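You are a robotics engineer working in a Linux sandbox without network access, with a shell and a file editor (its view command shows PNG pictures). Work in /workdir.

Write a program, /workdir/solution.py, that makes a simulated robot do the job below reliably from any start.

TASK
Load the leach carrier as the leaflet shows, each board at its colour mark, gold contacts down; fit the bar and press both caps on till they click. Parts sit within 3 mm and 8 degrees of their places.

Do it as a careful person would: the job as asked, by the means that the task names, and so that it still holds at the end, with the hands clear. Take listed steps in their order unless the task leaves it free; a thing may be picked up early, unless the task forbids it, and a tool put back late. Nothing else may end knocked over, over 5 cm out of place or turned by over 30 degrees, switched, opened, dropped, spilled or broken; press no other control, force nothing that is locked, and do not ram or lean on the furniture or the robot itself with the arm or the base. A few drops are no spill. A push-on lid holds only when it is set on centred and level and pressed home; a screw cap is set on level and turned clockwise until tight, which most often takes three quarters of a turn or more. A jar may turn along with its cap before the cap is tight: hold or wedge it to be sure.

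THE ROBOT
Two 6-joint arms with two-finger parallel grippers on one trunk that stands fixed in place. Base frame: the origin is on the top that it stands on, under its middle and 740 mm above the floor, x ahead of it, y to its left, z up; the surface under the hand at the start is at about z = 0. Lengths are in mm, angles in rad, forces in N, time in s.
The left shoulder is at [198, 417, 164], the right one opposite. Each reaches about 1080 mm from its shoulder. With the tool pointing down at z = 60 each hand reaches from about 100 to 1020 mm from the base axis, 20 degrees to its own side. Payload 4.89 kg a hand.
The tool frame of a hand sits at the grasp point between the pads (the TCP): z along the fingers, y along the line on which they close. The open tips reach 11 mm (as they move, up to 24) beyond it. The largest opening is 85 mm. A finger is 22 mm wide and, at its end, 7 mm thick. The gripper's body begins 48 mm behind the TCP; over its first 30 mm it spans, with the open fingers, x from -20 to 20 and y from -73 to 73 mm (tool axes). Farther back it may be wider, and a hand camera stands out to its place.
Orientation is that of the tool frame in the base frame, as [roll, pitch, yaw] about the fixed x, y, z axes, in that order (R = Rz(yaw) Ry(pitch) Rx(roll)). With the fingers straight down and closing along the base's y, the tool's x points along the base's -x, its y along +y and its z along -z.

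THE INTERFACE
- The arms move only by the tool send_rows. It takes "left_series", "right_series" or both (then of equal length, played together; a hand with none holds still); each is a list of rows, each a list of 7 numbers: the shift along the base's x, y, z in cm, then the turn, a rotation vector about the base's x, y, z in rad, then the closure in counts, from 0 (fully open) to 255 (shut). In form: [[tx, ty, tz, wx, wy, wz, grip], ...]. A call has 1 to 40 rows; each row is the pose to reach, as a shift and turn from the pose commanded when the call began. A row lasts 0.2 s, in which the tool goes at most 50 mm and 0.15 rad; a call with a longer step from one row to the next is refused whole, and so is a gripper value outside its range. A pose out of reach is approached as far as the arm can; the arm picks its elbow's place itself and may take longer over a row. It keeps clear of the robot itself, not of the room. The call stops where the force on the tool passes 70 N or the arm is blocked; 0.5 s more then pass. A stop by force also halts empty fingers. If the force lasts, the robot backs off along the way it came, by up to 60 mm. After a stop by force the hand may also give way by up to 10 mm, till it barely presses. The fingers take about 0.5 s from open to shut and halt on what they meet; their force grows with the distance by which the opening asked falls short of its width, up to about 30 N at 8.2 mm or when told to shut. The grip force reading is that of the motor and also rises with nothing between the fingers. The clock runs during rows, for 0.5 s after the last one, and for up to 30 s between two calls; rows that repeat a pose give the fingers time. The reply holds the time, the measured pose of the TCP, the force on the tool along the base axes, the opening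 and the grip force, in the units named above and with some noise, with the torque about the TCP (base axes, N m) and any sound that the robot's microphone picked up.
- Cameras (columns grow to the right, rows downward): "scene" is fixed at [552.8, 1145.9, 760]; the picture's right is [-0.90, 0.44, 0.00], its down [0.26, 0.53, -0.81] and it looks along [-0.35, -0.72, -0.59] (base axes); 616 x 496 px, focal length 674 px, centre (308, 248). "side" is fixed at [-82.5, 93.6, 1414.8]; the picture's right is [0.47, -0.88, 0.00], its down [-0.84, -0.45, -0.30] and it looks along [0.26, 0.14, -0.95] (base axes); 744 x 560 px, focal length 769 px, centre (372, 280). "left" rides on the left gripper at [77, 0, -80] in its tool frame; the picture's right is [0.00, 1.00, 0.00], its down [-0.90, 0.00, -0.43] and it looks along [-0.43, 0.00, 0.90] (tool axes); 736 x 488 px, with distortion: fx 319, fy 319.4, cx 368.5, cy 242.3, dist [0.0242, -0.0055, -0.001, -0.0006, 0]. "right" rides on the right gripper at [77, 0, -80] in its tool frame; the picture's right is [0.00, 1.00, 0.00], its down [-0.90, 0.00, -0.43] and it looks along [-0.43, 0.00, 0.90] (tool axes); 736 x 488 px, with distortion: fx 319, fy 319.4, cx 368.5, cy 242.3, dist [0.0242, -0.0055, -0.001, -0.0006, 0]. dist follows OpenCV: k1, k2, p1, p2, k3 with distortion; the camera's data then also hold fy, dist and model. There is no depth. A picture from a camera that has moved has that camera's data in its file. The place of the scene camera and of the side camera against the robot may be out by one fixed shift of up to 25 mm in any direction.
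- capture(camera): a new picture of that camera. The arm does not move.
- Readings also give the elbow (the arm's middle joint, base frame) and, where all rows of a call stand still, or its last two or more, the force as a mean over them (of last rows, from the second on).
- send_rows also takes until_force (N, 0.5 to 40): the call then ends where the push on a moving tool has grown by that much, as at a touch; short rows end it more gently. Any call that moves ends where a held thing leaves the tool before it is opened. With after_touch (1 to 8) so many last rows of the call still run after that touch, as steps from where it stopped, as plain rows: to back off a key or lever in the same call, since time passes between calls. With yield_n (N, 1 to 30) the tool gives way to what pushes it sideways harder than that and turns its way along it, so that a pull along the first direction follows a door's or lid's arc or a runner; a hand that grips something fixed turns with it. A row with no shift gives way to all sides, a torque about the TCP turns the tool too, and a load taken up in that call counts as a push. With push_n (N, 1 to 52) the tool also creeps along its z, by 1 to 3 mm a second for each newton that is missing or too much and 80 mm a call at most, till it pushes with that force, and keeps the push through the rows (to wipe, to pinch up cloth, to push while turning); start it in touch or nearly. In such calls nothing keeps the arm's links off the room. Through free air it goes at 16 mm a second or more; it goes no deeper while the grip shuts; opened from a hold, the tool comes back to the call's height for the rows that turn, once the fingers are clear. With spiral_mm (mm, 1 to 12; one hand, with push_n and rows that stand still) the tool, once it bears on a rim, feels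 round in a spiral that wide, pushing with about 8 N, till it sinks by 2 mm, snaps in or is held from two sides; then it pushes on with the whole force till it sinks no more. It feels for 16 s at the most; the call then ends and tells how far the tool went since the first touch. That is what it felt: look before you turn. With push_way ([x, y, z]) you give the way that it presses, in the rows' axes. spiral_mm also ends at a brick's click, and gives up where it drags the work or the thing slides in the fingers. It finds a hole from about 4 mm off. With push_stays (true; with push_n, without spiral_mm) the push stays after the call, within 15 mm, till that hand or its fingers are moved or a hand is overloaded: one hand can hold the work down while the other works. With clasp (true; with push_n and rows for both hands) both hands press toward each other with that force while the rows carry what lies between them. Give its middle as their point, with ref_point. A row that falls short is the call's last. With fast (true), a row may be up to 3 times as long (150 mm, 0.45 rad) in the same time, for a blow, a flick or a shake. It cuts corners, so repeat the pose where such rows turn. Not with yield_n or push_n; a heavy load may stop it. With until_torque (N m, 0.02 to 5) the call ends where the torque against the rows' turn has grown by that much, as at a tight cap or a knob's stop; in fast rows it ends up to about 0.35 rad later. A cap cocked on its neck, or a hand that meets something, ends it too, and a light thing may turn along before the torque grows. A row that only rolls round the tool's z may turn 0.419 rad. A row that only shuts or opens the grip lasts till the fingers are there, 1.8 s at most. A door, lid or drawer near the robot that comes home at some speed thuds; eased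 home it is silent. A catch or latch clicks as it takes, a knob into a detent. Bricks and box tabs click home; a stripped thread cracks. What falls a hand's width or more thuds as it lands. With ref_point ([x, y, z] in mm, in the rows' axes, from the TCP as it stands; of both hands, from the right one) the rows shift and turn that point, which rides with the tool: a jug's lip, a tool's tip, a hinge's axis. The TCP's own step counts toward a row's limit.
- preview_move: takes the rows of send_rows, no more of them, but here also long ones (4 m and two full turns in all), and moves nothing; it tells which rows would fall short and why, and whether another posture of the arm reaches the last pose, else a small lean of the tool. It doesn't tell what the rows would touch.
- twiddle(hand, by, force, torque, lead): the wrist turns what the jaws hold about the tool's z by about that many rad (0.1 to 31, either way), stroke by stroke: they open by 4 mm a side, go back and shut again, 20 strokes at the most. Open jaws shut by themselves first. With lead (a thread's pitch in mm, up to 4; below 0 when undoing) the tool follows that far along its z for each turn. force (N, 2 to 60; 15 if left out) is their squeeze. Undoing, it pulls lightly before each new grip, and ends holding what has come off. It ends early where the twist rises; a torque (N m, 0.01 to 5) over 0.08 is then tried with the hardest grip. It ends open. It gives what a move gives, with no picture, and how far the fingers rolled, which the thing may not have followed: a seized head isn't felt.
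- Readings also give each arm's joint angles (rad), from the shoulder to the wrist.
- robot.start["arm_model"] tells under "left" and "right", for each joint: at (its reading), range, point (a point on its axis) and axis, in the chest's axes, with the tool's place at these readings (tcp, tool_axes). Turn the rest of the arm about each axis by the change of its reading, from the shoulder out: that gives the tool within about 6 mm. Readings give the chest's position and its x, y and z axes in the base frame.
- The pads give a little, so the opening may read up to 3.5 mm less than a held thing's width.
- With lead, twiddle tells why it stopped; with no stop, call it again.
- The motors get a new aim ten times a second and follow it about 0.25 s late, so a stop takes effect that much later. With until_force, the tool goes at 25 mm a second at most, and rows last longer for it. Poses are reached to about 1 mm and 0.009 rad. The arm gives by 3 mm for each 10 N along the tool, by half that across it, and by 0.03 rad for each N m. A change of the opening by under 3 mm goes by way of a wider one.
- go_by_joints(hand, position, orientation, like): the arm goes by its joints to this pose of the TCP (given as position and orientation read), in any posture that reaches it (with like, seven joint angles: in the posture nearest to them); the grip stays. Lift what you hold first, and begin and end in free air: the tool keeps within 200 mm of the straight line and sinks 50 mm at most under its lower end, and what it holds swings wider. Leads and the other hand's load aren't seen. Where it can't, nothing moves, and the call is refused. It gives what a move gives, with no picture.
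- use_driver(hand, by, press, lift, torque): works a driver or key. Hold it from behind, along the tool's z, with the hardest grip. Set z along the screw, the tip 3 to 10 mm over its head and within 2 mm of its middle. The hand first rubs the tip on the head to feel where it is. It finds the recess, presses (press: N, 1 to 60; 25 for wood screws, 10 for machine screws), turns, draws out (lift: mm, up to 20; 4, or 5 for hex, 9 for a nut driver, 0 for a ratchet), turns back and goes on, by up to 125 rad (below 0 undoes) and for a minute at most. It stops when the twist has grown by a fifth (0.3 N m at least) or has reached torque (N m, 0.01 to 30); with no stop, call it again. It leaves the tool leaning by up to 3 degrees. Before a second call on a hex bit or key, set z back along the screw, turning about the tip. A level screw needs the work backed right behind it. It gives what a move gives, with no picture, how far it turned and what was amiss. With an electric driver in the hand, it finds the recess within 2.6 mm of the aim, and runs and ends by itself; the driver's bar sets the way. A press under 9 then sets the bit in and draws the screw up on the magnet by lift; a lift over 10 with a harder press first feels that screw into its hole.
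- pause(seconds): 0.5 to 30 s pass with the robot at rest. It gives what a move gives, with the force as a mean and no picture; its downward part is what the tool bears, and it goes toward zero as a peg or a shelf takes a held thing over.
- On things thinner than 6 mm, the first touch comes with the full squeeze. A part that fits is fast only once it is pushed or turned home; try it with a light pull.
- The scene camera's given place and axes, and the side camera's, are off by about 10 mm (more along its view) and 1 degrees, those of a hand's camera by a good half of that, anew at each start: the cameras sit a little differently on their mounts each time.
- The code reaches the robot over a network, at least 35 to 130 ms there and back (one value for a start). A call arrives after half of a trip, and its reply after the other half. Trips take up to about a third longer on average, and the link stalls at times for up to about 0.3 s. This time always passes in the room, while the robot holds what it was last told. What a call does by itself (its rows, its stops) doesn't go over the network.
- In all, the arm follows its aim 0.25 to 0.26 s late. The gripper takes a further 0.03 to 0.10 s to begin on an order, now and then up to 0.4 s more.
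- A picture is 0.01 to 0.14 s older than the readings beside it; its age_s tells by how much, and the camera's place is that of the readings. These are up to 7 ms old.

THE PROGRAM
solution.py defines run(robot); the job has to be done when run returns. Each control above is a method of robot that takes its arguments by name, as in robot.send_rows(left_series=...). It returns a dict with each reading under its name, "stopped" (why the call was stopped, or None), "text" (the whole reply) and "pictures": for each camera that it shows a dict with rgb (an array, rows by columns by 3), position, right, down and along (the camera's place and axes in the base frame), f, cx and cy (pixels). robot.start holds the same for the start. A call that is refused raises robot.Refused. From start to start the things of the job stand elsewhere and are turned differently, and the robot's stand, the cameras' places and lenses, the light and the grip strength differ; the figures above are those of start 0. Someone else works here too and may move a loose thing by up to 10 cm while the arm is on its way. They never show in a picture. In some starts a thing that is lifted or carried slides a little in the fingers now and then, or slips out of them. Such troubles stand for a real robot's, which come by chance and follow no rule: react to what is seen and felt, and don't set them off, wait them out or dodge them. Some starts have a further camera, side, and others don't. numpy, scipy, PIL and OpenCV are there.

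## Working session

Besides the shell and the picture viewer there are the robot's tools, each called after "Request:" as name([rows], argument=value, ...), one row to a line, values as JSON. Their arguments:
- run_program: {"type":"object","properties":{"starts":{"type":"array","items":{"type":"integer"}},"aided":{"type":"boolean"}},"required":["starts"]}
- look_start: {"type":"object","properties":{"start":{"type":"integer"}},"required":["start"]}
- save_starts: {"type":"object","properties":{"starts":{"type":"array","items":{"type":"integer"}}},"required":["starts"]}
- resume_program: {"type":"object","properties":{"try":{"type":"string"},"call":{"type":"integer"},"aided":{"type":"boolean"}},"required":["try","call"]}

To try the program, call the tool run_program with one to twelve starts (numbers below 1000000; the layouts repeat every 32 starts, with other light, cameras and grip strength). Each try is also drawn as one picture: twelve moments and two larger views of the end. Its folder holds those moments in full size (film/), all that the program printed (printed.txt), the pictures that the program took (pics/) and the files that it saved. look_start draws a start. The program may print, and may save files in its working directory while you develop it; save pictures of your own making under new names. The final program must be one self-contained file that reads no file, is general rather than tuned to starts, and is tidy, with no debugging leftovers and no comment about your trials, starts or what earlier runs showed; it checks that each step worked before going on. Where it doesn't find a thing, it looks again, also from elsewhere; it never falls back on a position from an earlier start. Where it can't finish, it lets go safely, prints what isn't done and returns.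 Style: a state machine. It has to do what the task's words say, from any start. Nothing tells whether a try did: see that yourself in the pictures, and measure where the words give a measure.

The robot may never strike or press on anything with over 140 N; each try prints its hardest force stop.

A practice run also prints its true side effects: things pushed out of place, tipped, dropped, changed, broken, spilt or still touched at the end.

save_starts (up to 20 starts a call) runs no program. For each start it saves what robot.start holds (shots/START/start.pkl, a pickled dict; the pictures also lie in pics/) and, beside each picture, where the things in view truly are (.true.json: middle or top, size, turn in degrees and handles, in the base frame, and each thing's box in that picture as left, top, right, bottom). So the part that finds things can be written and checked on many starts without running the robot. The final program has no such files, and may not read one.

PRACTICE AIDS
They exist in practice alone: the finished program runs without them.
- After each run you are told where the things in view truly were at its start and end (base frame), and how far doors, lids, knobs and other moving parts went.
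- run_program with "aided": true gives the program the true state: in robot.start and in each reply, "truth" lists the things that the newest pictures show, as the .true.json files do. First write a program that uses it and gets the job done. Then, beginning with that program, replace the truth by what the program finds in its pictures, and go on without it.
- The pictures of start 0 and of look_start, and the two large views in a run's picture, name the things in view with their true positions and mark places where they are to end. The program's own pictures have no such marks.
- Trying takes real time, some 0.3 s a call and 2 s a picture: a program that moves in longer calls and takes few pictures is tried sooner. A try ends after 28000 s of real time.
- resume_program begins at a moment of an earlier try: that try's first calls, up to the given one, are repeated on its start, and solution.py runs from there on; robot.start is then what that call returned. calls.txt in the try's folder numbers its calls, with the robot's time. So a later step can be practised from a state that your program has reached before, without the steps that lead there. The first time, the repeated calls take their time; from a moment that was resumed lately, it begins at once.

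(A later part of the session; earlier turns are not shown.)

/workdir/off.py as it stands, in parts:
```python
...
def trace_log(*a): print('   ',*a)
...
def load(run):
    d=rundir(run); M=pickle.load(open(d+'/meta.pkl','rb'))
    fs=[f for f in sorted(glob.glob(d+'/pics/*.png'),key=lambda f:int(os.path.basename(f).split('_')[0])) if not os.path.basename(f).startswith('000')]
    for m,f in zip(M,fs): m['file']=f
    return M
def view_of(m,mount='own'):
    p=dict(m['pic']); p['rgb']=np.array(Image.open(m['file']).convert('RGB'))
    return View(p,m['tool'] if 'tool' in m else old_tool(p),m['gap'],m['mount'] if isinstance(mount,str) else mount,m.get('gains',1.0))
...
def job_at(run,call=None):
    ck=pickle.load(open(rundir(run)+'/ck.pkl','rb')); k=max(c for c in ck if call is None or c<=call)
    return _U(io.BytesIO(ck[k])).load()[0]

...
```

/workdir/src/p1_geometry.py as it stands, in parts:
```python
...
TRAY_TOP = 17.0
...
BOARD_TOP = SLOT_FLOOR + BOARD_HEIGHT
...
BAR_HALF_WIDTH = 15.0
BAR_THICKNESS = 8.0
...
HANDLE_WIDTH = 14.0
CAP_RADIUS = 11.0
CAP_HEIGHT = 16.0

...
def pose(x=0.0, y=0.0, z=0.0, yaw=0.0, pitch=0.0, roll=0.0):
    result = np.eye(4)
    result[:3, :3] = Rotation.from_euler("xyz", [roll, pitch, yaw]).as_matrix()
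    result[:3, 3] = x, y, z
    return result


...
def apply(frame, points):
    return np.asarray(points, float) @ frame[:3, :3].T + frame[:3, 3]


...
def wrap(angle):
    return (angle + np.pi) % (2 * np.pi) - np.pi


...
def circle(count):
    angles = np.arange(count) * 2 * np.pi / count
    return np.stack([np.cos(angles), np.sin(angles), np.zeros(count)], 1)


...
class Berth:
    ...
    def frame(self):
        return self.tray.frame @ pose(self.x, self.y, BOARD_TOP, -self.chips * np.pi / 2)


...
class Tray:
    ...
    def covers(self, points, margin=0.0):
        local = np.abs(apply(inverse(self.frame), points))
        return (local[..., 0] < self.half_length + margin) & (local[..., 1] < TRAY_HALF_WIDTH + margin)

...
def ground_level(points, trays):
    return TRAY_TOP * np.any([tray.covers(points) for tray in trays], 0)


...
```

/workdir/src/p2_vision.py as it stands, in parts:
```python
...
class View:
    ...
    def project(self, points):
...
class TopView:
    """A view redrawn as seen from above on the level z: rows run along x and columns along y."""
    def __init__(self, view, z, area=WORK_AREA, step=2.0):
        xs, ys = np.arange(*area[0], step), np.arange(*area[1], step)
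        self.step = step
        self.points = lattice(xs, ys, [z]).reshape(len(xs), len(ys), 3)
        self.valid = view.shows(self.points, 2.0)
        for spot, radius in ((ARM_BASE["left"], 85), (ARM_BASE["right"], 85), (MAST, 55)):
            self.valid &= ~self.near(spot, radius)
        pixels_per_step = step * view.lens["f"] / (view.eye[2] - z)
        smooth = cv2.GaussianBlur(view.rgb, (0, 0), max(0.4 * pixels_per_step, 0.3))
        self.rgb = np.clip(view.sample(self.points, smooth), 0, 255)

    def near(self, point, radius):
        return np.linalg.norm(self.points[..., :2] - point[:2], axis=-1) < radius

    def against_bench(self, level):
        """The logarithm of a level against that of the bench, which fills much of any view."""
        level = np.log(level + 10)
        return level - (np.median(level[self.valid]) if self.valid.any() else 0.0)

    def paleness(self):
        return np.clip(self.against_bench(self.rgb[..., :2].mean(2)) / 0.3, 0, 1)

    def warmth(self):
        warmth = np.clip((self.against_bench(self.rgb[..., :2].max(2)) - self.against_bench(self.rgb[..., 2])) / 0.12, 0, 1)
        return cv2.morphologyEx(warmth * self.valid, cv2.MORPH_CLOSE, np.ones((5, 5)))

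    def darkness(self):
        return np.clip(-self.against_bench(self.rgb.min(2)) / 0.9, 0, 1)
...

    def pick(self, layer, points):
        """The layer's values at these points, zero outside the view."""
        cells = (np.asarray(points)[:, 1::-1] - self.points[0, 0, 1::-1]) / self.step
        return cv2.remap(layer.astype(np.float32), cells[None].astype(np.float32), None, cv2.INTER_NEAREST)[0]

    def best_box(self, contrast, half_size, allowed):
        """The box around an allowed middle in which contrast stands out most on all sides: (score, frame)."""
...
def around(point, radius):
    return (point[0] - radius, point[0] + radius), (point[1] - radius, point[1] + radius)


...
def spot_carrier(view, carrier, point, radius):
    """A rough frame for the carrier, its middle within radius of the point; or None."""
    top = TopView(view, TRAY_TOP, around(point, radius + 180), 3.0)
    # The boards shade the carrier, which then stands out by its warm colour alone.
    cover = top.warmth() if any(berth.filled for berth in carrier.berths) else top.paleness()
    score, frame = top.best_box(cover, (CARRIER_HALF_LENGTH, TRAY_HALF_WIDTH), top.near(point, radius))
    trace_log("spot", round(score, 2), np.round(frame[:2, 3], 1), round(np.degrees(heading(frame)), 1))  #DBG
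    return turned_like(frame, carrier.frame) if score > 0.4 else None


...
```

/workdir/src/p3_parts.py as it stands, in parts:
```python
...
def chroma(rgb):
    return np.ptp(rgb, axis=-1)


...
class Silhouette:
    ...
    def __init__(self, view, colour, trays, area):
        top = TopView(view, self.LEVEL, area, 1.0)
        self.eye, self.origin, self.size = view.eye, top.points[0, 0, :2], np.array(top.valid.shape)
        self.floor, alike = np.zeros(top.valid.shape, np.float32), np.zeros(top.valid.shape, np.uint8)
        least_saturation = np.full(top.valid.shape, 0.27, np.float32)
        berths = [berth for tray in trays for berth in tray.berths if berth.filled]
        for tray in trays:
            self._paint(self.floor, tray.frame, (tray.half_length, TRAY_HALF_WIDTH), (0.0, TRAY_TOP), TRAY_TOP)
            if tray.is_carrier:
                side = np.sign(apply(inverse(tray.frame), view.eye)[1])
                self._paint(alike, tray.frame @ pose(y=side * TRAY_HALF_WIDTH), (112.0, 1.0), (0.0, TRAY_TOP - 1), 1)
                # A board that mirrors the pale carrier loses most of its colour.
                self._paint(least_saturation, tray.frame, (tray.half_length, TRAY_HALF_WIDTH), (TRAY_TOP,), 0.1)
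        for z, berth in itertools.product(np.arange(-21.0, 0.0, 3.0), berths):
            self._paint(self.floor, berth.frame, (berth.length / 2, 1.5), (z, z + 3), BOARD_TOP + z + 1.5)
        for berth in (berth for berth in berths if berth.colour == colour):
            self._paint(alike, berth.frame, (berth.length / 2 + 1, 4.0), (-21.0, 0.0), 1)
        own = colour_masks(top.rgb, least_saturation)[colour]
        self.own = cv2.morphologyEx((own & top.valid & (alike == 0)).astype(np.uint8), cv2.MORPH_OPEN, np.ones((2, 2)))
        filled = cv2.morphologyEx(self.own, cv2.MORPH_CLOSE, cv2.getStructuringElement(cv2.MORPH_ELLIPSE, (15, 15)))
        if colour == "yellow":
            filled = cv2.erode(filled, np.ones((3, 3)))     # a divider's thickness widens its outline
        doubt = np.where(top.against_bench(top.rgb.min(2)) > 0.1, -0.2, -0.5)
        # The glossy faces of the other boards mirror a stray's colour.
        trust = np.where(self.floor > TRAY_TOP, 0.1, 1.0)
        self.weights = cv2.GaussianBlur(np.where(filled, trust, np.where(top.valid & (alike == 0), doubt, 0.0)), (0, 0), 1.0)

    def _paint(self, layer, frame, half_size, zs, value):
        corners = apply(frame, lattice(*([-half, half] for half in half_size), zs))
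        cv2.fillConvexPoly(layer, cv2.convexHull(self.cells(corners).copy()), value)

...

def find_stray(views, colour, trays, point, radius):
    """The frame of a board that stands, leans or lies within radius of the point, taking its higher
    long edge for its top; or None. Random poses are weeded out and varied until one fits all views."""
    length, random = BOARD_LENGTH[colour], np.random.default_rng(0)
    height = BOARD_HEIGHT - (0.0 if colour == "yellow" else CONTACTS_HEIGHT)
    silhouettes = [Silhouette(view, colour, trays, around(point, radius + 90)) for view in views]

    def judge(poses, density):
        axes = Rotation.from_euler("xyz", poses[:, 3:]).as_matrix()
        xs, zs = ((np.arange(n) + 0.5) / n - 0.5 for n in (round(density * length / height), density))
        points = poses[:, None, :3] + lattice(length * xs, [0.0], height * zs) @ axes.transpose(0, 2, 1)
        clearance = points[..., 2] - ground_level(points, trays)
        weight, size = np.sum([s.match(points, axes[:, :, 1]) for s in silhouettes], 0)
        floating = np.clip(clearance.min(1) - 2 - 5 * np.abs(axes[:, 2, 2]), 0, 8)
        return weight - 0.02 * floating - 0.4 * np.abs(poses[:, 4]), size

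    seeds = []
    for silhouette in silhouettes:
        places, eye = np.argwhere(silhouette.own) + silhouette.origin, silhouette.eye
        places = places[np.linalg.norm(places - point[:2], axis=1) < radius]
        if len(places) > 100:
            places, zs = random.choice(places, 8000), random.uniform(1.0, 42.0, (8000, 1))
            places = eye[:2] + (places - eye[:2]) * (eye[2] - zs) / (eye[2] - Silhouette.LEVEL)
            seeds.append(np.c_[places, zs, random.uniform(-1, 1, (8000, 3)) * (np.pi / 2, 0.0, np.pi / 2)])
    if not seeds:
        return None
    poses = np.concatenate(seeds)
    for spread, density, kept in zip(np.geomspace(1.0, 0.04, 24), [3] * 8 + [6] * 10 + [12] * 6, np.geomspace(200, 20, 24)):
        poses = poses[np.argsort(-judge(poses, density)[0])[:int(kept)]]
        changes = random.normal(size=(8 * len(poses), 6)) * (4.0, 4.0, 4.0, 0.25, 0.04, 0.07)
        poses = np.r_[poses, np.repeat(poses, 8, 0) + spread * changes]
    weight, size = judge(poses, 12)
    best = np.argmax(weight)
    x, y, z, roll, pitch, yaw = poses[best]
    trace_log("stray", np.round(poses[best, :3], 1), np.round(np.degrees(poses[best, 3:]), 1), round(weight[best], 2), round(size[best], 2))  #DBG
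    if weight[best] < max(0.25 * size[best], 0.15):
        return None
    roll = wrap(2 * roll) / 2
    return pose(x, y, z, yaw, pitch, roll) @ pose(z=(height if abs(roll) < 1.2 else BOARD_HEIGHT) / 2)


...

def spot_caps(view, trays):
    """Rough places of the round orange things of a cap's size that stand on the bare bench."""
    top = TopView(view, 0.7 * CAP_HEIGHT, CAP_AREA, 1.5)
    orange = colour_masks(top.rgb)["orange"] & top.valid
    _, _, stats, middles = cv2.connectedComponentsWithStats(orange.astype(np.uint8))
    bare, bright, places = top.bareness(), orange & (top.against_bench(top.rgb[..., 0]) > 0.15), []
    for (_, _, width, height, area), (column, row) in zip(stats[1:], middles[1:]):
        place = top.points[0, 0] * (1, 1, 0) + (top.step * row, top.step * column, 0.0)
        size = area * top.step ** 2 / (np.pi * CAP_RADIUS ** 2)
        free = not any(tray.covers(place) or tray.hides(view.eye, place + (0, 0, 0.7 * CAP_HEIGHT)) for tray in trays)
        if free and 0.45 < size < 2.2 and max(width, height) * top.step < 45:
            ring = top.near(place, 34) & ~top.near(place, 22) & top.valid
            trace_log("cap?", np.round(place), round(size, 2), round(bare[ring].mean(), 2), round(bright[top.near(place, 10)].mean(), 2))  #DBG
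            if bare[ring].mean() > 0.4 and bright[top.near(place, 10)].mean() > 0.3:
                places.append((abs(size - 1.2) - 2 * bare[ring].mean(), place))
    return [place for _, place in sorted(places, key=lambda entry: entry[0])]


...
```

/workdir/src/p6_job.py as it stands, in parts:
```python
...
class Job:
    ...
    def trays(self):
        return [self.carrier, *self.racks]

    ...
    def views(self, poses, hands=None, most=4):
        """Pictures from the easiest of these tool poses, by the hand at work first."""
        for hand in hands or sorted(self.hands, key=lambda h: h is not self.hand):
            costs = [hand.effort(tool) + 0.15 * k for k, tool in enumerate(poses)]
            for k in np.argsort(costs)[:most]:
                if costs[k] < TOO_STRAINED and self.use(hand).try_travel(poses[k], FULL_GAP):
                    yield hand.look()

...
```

```bash
cd /workdir && python3 - <<'E'
p='src/p2_vision.py'; s=open(p).read()
a=s.index('    # The boards shade the carrier'); b=s.index('    score, frame = top.best_box(cover')
s=s[:a]+s[b:].replace('best_box(cover,','best_box(top.warmth(),',1)
a=s.index('    def paleness('); b=s.index('    def warmth(')
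s=s[:a]+s[b:].replace('''    def warmth(self):
''','''    def warmth(self):
        """How far the colour leans from the bench's toward the carrier's cream, even in the boards' shade."""
''',1)
s=s.replace('''        self.step = step
        self.points = lattice''','''        self.step, self.eye = step, view.eye
        self.points = lattice''')
s=s.replace('''    def pick(self, layer, points):''','''    def places(self, points):
        """The rows and columns, with their fractions, in which points on any level appear."""
        corner = self.points[0, 0]
        spread = (self.eye[2] - corner[2]) / (self.eye[2] - points[..., 2:])
        return (self.eye[:2] + (points[..., :2] - self.eye[:2]) * spread - corner[:2]) / self.step

    def cells(self, points):
        cells = np.clip(np.round(self.places(points)), 0, np.subtract(self.valid.shape, 1)).astype(np.int32)
        return cells[..., 0], cells[..., 1]

    def pick(self, layer, points):''')
open(p,'w').write(s)

p='src/p3_parts.py'; s=open(p).read()
s=s.replace('''        top = TopView(view, self.LEVEL, area, 1.0)
        self.eye, self.origin, self.size = view.eye, top.points[0, 0, :2], np.array(top.valid.shape)
''','''        self.top = top = TopView(view, self.LEVEL, area, 1.0)
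''')
a=s.index('        cv2.fillConvexPoly(layer'); b=s.index('def find_stray(')
s=s[:a]+'''        cv2.fillConvexPoly(layer, cv2.convexHull(np.stack(self.top.cells(corners)[::-1], 1)), value)

    def match(self, points, normals):
        """For each set of points that covers a board: its weight in the view, and the size it appears in."""
        cells, rays = self.top.cells(points), self.top.eye - points.mean(1)
        open_to_view = points[..., 2] > self.floor[cells]
        sizes = np.abs(np.sum(normals * rays, 1)) * (self.top.eye[2] - self.LEVEL) ** 2 / rays[:, 2] ** 3
        return sizes * (self.weights[cells] * open_to_view).mean(1), sizes * open_to_view.mean(1)


def evolve(poses, judge, steps):
    """The best pose (place, roll, pitch and yaw) that comes of weeding these out and varying them by
    ever smaller steps. judge gives the merits of poses at one of three degrees of fineness."""
    random = np.random.default_rng(0)
    for spread, fineness, kept in zip(np.geomspace(1.0, 0.04, 24), [0] * 8 + [1] * 10 + [2] * 6, np.geomspace(200, 20, 24)):
        poses = poses[np.argsort(-judge(poses, fineness))[:int(kept)]]
        poses = np.r_[poses, np.repeat(poses, 8, 0) + spread * random.normal(size=(8 * len(poses), 6)) * steps]
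    return poses[np.argmax(judge(poses, 2))]


'''+s[b:]
s=s.replace('''long edge for its top; or None. Random poses are weeded out and varied until one fits all views."""''','''long edge for its top; or None."""''')
s=s.replace('''    def judge(poses, density):
        axes = Rotation.from_euler("xyz", poses[:, 3:]).as_matrix()
''','''    def judge(poses, fineness):
        axes, density = Rotation.from_euler("xyz", poses[:, 3:]).as_matrix(), 3 * 2 ** fineness
''')
s=s.replace('''        places, eye = np.argwhere(silhouette.own) + silhouette.origin, silhouette.eye
''','''        places, eye = silhouette.top.points[silhouette.own > 0, :2], silhouette.top.eye
''')
a=s.index('    poses = np.concatenate(seeds)\n'); b=s.index('    roll = wrap(2 * roll) / 2')
s=s[:a]+'''    best = evolve(np.concatenate(seeds), lambda *arguments: judge(*arguments)[0], (4.0, 4.0, 4.0, 0.25, 0.04, 0.07))
    (weight,), (size,) = judge(best[None], 2)
    x, y, z, roll, pitch, yaw = best
    trace_log("stray", np.round(best[:3], 1), np.round(np.degrees(best[3:]), 1), round(weight, 2), round(size, 2))  #DBG
    if weight < max(0.25 * size, 0.15):
        return None
'''+s[b:]

s=s.replace('''def spot_caps(''','''def bar_outline(spacing):
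    """Points along the edges of the bar's blocks, each with the normals of the two faces that meet there."""
    rows = []
    for (middle, half), axis in itertools.product(BAR_BLOCKS, range(3)):
        along, first, second = np.roll(np.eye(3), -axis, 0)
        count = round(2 * half[axis] / spacing)
        for share, a, b in itertools.product((np.arange(count) + 0.5) / max(count, 1) * 2 - 1, (-1, 1), (-1, 1)):
            rows.append((middle + half * (share * along + a * first + b * second), a * first, b * second))
    return np.array(rows).transpose(1, 0, 2)


class Sketch:
    """A view redrawn on one level as lines of each direction, and as the places that are as grey as the bar."""
    LEVEL = 20.0
    WAYS = 16

    def __init__(self, view, area):
        self.top = top = TopView(view, self.LEVEL, area, 1.0)
        level = top.against_bench(top.rgb.max(2))
        self.grey = cv2.blur(((chroma(top.rgb) < 5 + 0.2 * top.rgb.max(2)) & (level > -0.9) & (level < 0.4)
                              & (top.warmth(closed=False) < 0.5)).astype(np.float32), (3, 3))
        slopes = np.gradient(cv2.GaussianBlur(level, (0, 0), 0.6))
        strength = np.hypot(*slopes)
        self.direction = np.arctan2(slopes[0], -slopes[1])
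        self.edges = np.tanh(strength / 0.05) * top.valid * (strength > 0.6 * cv2.dilate(strength, np.ones((3, 3))))
        lines = [self.edges * np.cos(self.direction - way * np.pi / self.WAYS) ** 12 for way in range(self.WAYS)]
        self.lines = [np.dstack([cv2.GaussianBlur(cv2.dilate(layer, np.ones((reach, reach))), (0, 0), blur) for layer in lines])
                      for reach, blur in ((5, 2.0), (3, 1.0), (1, 0.6))]

    def match(self, places, axes, outline, fineness):
        """For each pose of the bar, how well the view shows the edges that face it."""
        points, first, second = (part @ axes.transpose(0, 2, 1) for part in outline)
        points = points + places[:, None]
        rays, cells = self.top.eye - points, self.top.cells(points)
        shown = (np.maximum(np.sum(rays * first, 2), np.sum(rays * second, 2)) > 0) & self.top.valid[cells]
        along = self.top.places(points + np.cross(first, second)) - self.top.places(points)
        ways = np.round(np.arctan2(along[..., 1], along[..., 0]) * self.WAYS / np.pi).astype(int) % self.WAYS
        merit = self.lines[fineness][(*cells, ways)] + self.grey[self.top.cells(points - 3.0 * (first + second))] - 1
        return np.mean(merit * shown, 1) / 0.75


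def find_fallen_bar(views, trays, point, radius):
    """The frame of the bar within radius of the point, however it lies; or None."""
    random, outlines = np.random.default_rng(0), [bar_outline(spacing) for spacing in (24.0, 12.0, 6.0)]
    sketches = [Sketch(view, around(point, radius + 160)) for view in views]

    def clearance(poses, axes):
        points = poses[:, None, :3] + outlines[0][0] @ axes.transpose(0, 2, 1)
        return np.min(points[..., 2] - ground_level(points, trays), 1)

    def judge(poses, fineness):
        axes = Rotation.from_euler("xyz", poses[:, 3:]).as_matrix()
        merit = np.mean([sketch.match(poses[:, :3], axes, outlines[fineness], fineness) for sketch in sketches], 0)
        return merit + 0.02 * np.minimum(clearance(poses, axes) + 1, 0)

    # Each first guess lays one of the plate's long edges along a straight line in a view.
    seeds = []
    for sketch in sketches:
        top, count = sketch.top, 6000
        doubled = [cv2.GaussianBlur(sketch.edges * turn(2 * sketch.direction), (0, 0), 5.0) for turn in (np.sin, np.cos)]
        weights = (sketch.edges * np.hypot(*doubled) * cv2.dilate(sketch.grey, np.ones((7, 7))) * top.near(point, radius + 60)).ravel()
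        cells = np.unravel_index(random.choice(len(weights), count, p=(weights + 1e-12) / np.sum(weights + 1e-12)), top.valid.shape)
        angles = np.c_[random.choice([0.0, -1.76, 1.76], count) + 0.15 * random.normal(size=count), np.zeros(count),
                       np.arctan2(*doubled)[cells] / 2]
        axes = Rotation.from_euler("xyz", angles).as_matrix()
        spots = np.c_[random.uniform(-140, 140, count), random.choice([-1, 1], count) * BAR_HALF_WIDTH, np.full(count, BAR_THICKNESS)]
        offsets = np.einsum("nij,nj->ni", axes, spots)
        levels = np.where(np.abs(angles[:, 0]) > 1, BAR_HALF_WIDTH, 0.0) + random.choice([0.0, 0.0, TRAY_TOP, BOARD_TOP], count)
        rays = top.points[cells] - top.eye
        seeds.append(np.c_[top.eye + rays * ((levels + offsets[:, 2] - top.eye[2]) / rays[:, 2])[:, None] - offsets, angles])
    best = evolve(np.concatenate(seeds), judge, (6.0, 6.0, 4.0, 0.15, 0.03, 0.025))
    trace_log("fallen bar", np.round(best[:3], 1), np.round(np.degrees(best[3:]), 1), np.round([judge(best[None], k)[0] for k in range(3)], 2))  #DBG
    return pose(*best[:3], *best[:2:-1]) if judge(best[None], 1)[0] > 0.4 else None


def spot_caps(''')
open(p,'w').write(s)

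p='src/p1_geometry.py'; s=open(p).read()
s=s.replace('''CAP_RADIUS = 11.0
''','''# The plate, the handle and its legs, each as its middle and its half size in the bar's frame.
BAR_BLOCKS = np.array([((0, 0, 4), (142.5, 15, 4)), ((0, 0, 42), (55, 7, 6)), ((-50, 0, 22), (5, 7, 14)), ((50, 0, 22), (5, 7, 14))])
CAP_RADIUS = 11.0
''')
open(p,'w').write(s)
p='src/p2_vision.py'; s=open(p).read()
s=s.replace('def warmth(self):','def warmth(self, closed=True):').replace("np.ones((5, 5)))\n\n    def darkness","np.ones((5, 5))) if closed else warmth\n\n    def darkness")
open(p,'w').write(s)
E
cat > t21.py <<'E'
exec(open('off.py').read())
run=sys.argv[1]; M=load(run); ks=[int(k) for k in sys.argv[2].split(',')]; vs=[view_of(M[k]) for k in ks]
job=job_at(run,int(sys.argv[3])); p=np.array(eval(sys.argv[4])+(17,),float)
t=time.time(); F=find_fallen_bar(vs,job.trays,p,110); print(time.time()-t)
if F is not None: print('centre',apply(F,(0,0,24)))
ims=[]
for k,v in zip(ks,vs):
    im=cv2.resize(cv2.imread(M[k]['file']),None,fx=3,fy=3,interpolation=cv2.INTER_CUBIC); c=v.project(p if F is None else F[:3,3])*3
    if F is not None:
        for q in v.project(apply(F,bar_outline(6.0)[0])): cv2.circle(im,tuple(((q+.5)*3).astype(int).tolist()),1,(0,0,255),-1)
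    x,y=np.clip(c-(600,200),0,(1000,1060)).astype(int); ims.append(im[y:y+400,x:x+1200])
cv2.imwrite('v/a.png',np.vstack(ims[-2:]))
E
export OMP_NUM_THREADS=1 OPENBLAS_NUM_THREADS=1; python3 t21.py 35:23 73,74,75 450 416,121
```

```text
    fallen bar [376.4 126.   22.7] [-110.3   -0.5   81. ] [0.7  0.67 0.48]
12.386225461959839
centre [354.158 129.573  14.398]
```

View /workdir/v/a.png

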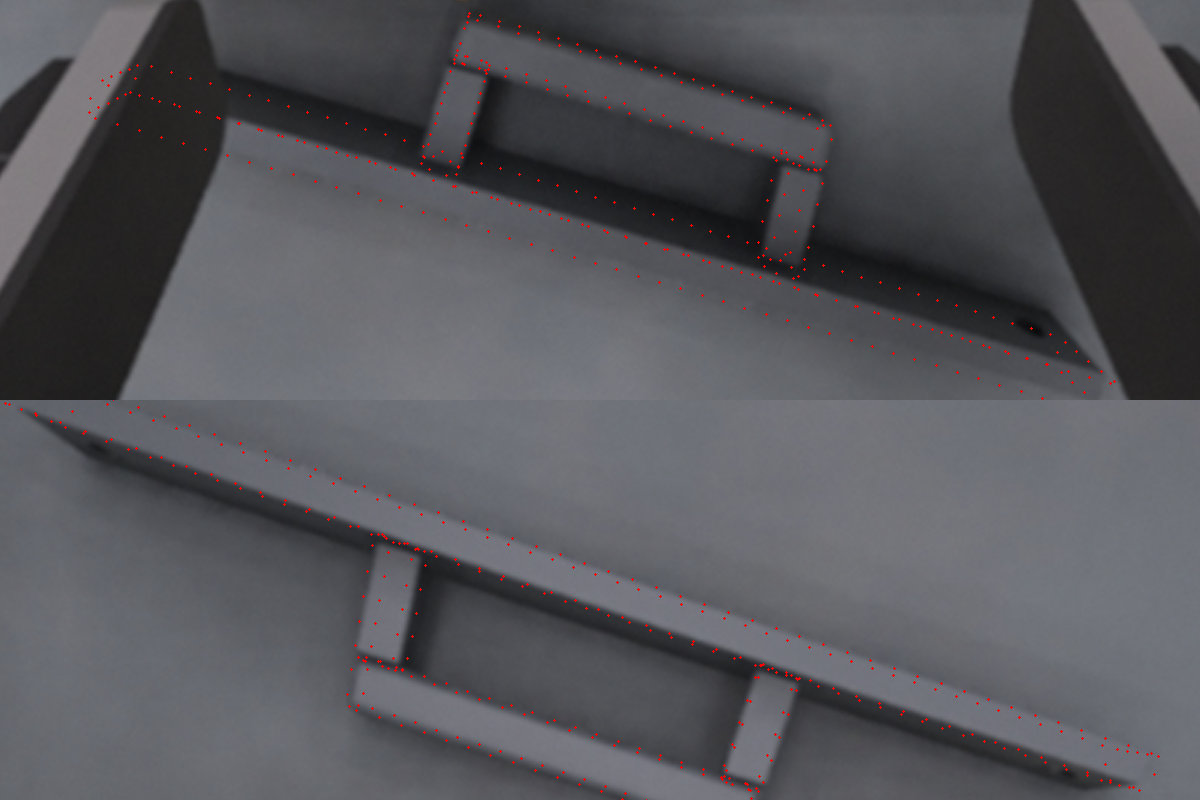

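```bash
cd /workdir && python3 - <<'E'
p='src/p3_parts.py'; s=open(p).read()
a=s.index('    def clearance(poses, axes):'); b=s.index('    # Each first guess lays')
s=s[:a]+'''    def judge(poses, fineness):
        axes = Rotation.from_euler("xyz", poses[:, 3:]).as_matrix()
        merit = np.mean([sketch.match(poses[:, :3], axes, outlines[fineness], fineness) for sketch in sketches], 0)
        points = poses[:, None, :3] + outlines[0][0] @ axes.transpose(0, 2, 1)
        ground = ground_level(points, trays)
        support = np.maximum(ground, BOARD_TOP * trays[0].covers(points, -5.0))
        sunk, afloat = np.max(ground - points[..., 2], 1), np.min(points[..., 2] - support, 1)
        return merit - 0.03 * (np.clip(sunk - 0.5, 0, None) + np.clip(afloat - 0.5, 0, 8))

'''+s[b:]
open(p,'w').write(s)
p='src/p1_geometry.py'; s=open(p).read()
s=s.replace("((-50, 0, 22), (5, 7, 14)), ((50, 0, 22), (5, 7, 14))","((-49, 0, 22), (6, 7, 14)), ((49, 0, 22), (6, 7, 14))")
open(p,'w').write(s)
E
export OMP_NUM_THREADS=1 OPENBLAS_NUM_THREADS=1 MALLOC_TRIM_THRESHOLD_=1000000000 MALLOC_MMAP_THRESHOLD_=1000000000; python3 t21.py 35:23 70 450 416,121;python3 t21.py 35:23 71,72 450 416,121; python3 t21.py 35:23 73,74,75 450 416,121; cat e10.py
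```

```text
    fallen bar [374.3 125.   25. ] [-112.8    0.3   81. ] [0.79 0.76 0.65]
3.73763370513916
centre [352.443 128.374  15.727]
    fallen bar [375.7 125.4  15.8] [-100.1   -0.    81.1] [0.79 0.75 0.54]
6.916545867919922
centre [352.401 129.041  11.587]
    fallen bar [375.5 125.1  25.2] [-111.7   -2.    81.8] [0.7  0.66 0.49]
12.096511602401733
centre [353.495 128.619  16.34 ]
def resume(robot,job,state):
    job,state=restore(robot,'/workdir/runs/030_start35/ck.pkl',413)
    job.lean=None
    hand=job.use(job.holder)
    bar=job.easiest(job.bar_seats(),[hand])@inverse(BAR_GRASP)
    for dx,dy,dyaw in ((0,1.5,0),(0,0,.014),(2,0,0),(0,-2.5,0),(-1.5,1,-.012),(4,0,0),(-6,0.5,0),(1,1,.02),(0,0,0)):
        hand.travel(bar@pose(-45.0,0.0,55.0)@inverse(job.held)); job.sight_carrier(hand.look())
        seat=turned_like(job.carrier.frame@pose(z=POST_SHOULDER),bar)@pose(dx,dy,0,dyaw)@inverse(job.held)
        hand.move(raised(seat,55.0)); trace_log('EMULATE',dx,dy,dyaw)
        try: job.lower_over_pins(seat)
        except Trouble as e: trace_log('TROUBLE',e)
        hand.move(raised(hand.tool,40))
    return job,State.END
```

View /workdir/v/a.png

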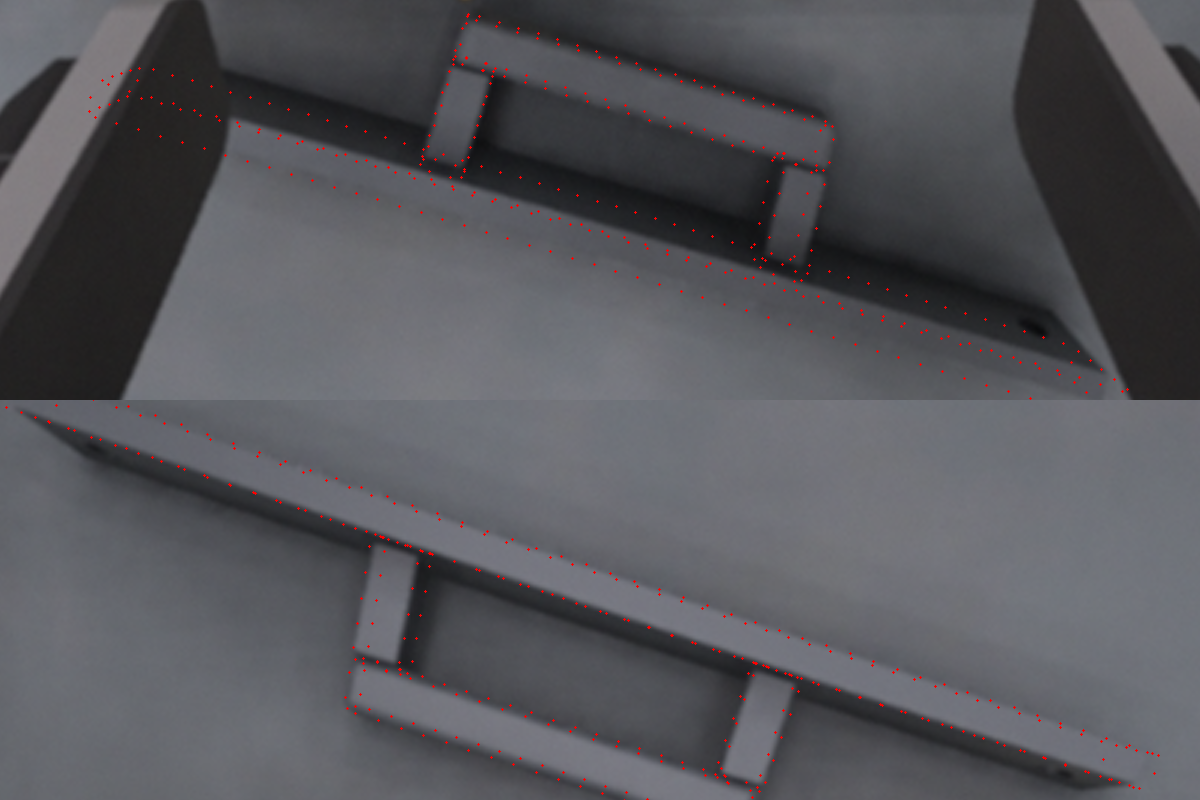

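```bash
cd /workdir && python3 - <<'E'
p='src/p3_parts.py'; s=open(p).read()
s=s.replace("np.min(points[..., 2] - support, 1)","np.min((points[..., 2] - support)[:, on_plate], 1)")
s=s.replace('''    sketches = [Sketch(view, around(point, radius + 160)) for view in views]
''','''    on_plate = outlines[0][0, :, 2] <= BAR_THICKNESS
    sketches = [Sketch(view, around(point, radius + 160)) for view in views]
''')
open(p,'w').write(s)
E
export OMP_NUM_THREADS=1 OPENBLAS_NUM_THREADS=1 MALLOC_TRIM_THRESHOLD_=1000000000 MALLOC_MMAP_THRESHOLD_=1000000000; python3 t21.py 35:23 70 450 416,121;python3 t21.py 35:23 71,72 450 416,121; python3 t21.py 35:23 73,74,75 450 416,121; grep -n "== PICK_BAR" runs/033_start{16,22,64,71}/log.txt runs/035_start20/log.txt; cat e6.py | head -40
```

```text
    fallen bar [374.2 125.8  25.1] [-109.7   -3.6   82.6] [0.78 0.76 0.63]
3.3156847953796387
centre [351.861 129.245  17.022]
    fallen bar [375.8 125.6  15.7] [-100.7    0.    81.3] [0.79 0.76 0.54]
6.641929864883423
centre [352.487 129.121  11.258]
    fallen bar [375.  124.7  25.9] [-110.3   -4.1   82.6] [0.7  0.67 0.48]
11.461666345596313
centre [352.731 128.198  17.646]
runs/033_start16/log.txt:587:  564.1 == PICK_BAR after call 408
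runs/033_start22/log.txt:617:  603.5 == PICK_BAR after call 433
runs/033_start64/log.txt:616:  635.2 == PICK_BAR after call 437
runs/033_start71/log.txt:612:  556.2 == PICK_BAR after call 421
runs/035_start20/log.txt:813:  649.6 == PICK_BAR after call 458
# emulated drops (dev only): MODES cycles through kinds of drop for the first pick of each board
_rise=Hand.rise; _ck=checkpoint; _E=dict(k=0,state=None)
def tr(name=None):
    for q in _D['truth'] or []:
        if (q['tilt']>7 or (q['centre'][2] not in (23,24,29) and 'bar' not in q['name'])): trace_log('   T',q['name'][:6],q['centre'],q['yaw'],q['tilt'],q['foot_top_z'])
def checkpoint(job,state):
    _E['job'],_E['state']=job,state
    if state.name.endswith('STRAY') and state is not State.FIND_STRAY: tr()
    _ck(job,state)
def rise(self,height=SAFE_HEIGHT):
    job=_E.get('job')
    if self.holding and not _E.get('busy') and _E['state'] is State.PICK_BOARD and job.visits[State.INSERT_BOARD]==0 and job.visits[State.FIND_STRAY]==0:
        _E['busy']=True
        rng=_E.setdefault('rng',np.random.default_rng(int(abs(job.carrier.centre[0]))+SEED))
        mode=MODES[_E['k']%len(MODES)]; _E['k']+=1
        src=job.transfer.source; T=self.tool; trace_log('EMULATE',mode,src.colour)
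        if mode=='lean':
            nb=[b for b in src.tray.berths if b.filled and abs(abs(b.x-src.x)-22)<1 and abs(b.y-src.y)<40]
            s=np.sign(nb[rng.integers(len(nb))].x-src.x) if nb else rng.choice([-1,1])
            F=src.tray.frame@pose(src.x,0,16.5)
            self.move(raised(T,14)); self.move(raised(F@pose(pitch=0.45*s)@inverse(F)@raised(T,8.5),4.0))
        elif mode=='drop': self.move(raised(T,rng.uniform(25,70))@pose(0,rng.uniform(-4,4),0,0,0,rng.uniform(-.1,.1)))
        elif mode=='bench':
            _rise(self); self.try_travel(tool_pose(*(job.carrier.centre[:2]+(rng.uniform(120,190),rng.uniform(-160,160))),115,rng.uniform(-1,1)))
        elif mode=='carrier':
            _rise(self); self.travel(raised(job.transfer.target.frame@job.transfer.grasp,rng.uniform(40,65))@pose(0,rng.uniform(-10,10),0,rng.uniform(-.1,.1)))
        elif mode=='way':
            _rise(self); st=self.route(raised(job.transfer.target.frame@job.transfer.grasp,68)); P=self._path(st[:-1] or st,42,.13,True)
            n=int(rng.uniform(.15,.9)*len(P))+1
            self._send(P[:n][:38]); 
        _E['busy']=False
        if mode:
            self.set_gap(14); self.set_gap(0); raise Dropped(self.tool)
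    _rise(self,height)
Hand.rise=rise
def resume(robot,job,state):
    return job,state
```

```bash
cd /workdir; ls; wc -l src/*.py; ls runs | tail -30
```

```text
ba.py
build.py
dev_tail.py
devlib.py
e1.py
e10.py
e11.py
e2.py
e3.py
e4.py
e5.py
e6.py
e7.py
e8.py
e9.py
exp.py
geo.py
lg.py
m1.py
meas.py
meas2.py
meas3.py
meas4.py
mont.py
off.py
pics
runs
shots
show.py
slides.py
slips.py
sm.py
solution.py
src
src_old19
start0
summ.py
survey.py
survey2.py
t1.py
t10.py
t11.py
t12.py
t13.py
t14.py
t15.py
t16.sh
t17.py
t18.py
t19.py
t2.py
t20.py
t21.py
t3.py
t4.py
t5.py
t6.py
t7.py
t8.py
t9.py
top.py
truths.json
v
vw.py
x1.npy
   268 src/p1_geometry.py
   359 src/p2_vision.py
   463 src/p3_parts.py
   261 src/p4_hand.py
   148 src/p5_grasps.py
   717 src/p6_job.py
  2216 total
030_start35
030_start36
030_start37
030_start39
030_start40
030_start41
030_start42
030_start45
030_start46
030_start47
031_start35
032_start0
033_start16
033_start17
033_start18
033_start19
033_start20
033_start21
033_start22
033_start23
033_start64
033_start68
033_start71
033_start77
034_start17
034_start20
034_start23
035_start17
035_start20
035_start23
```

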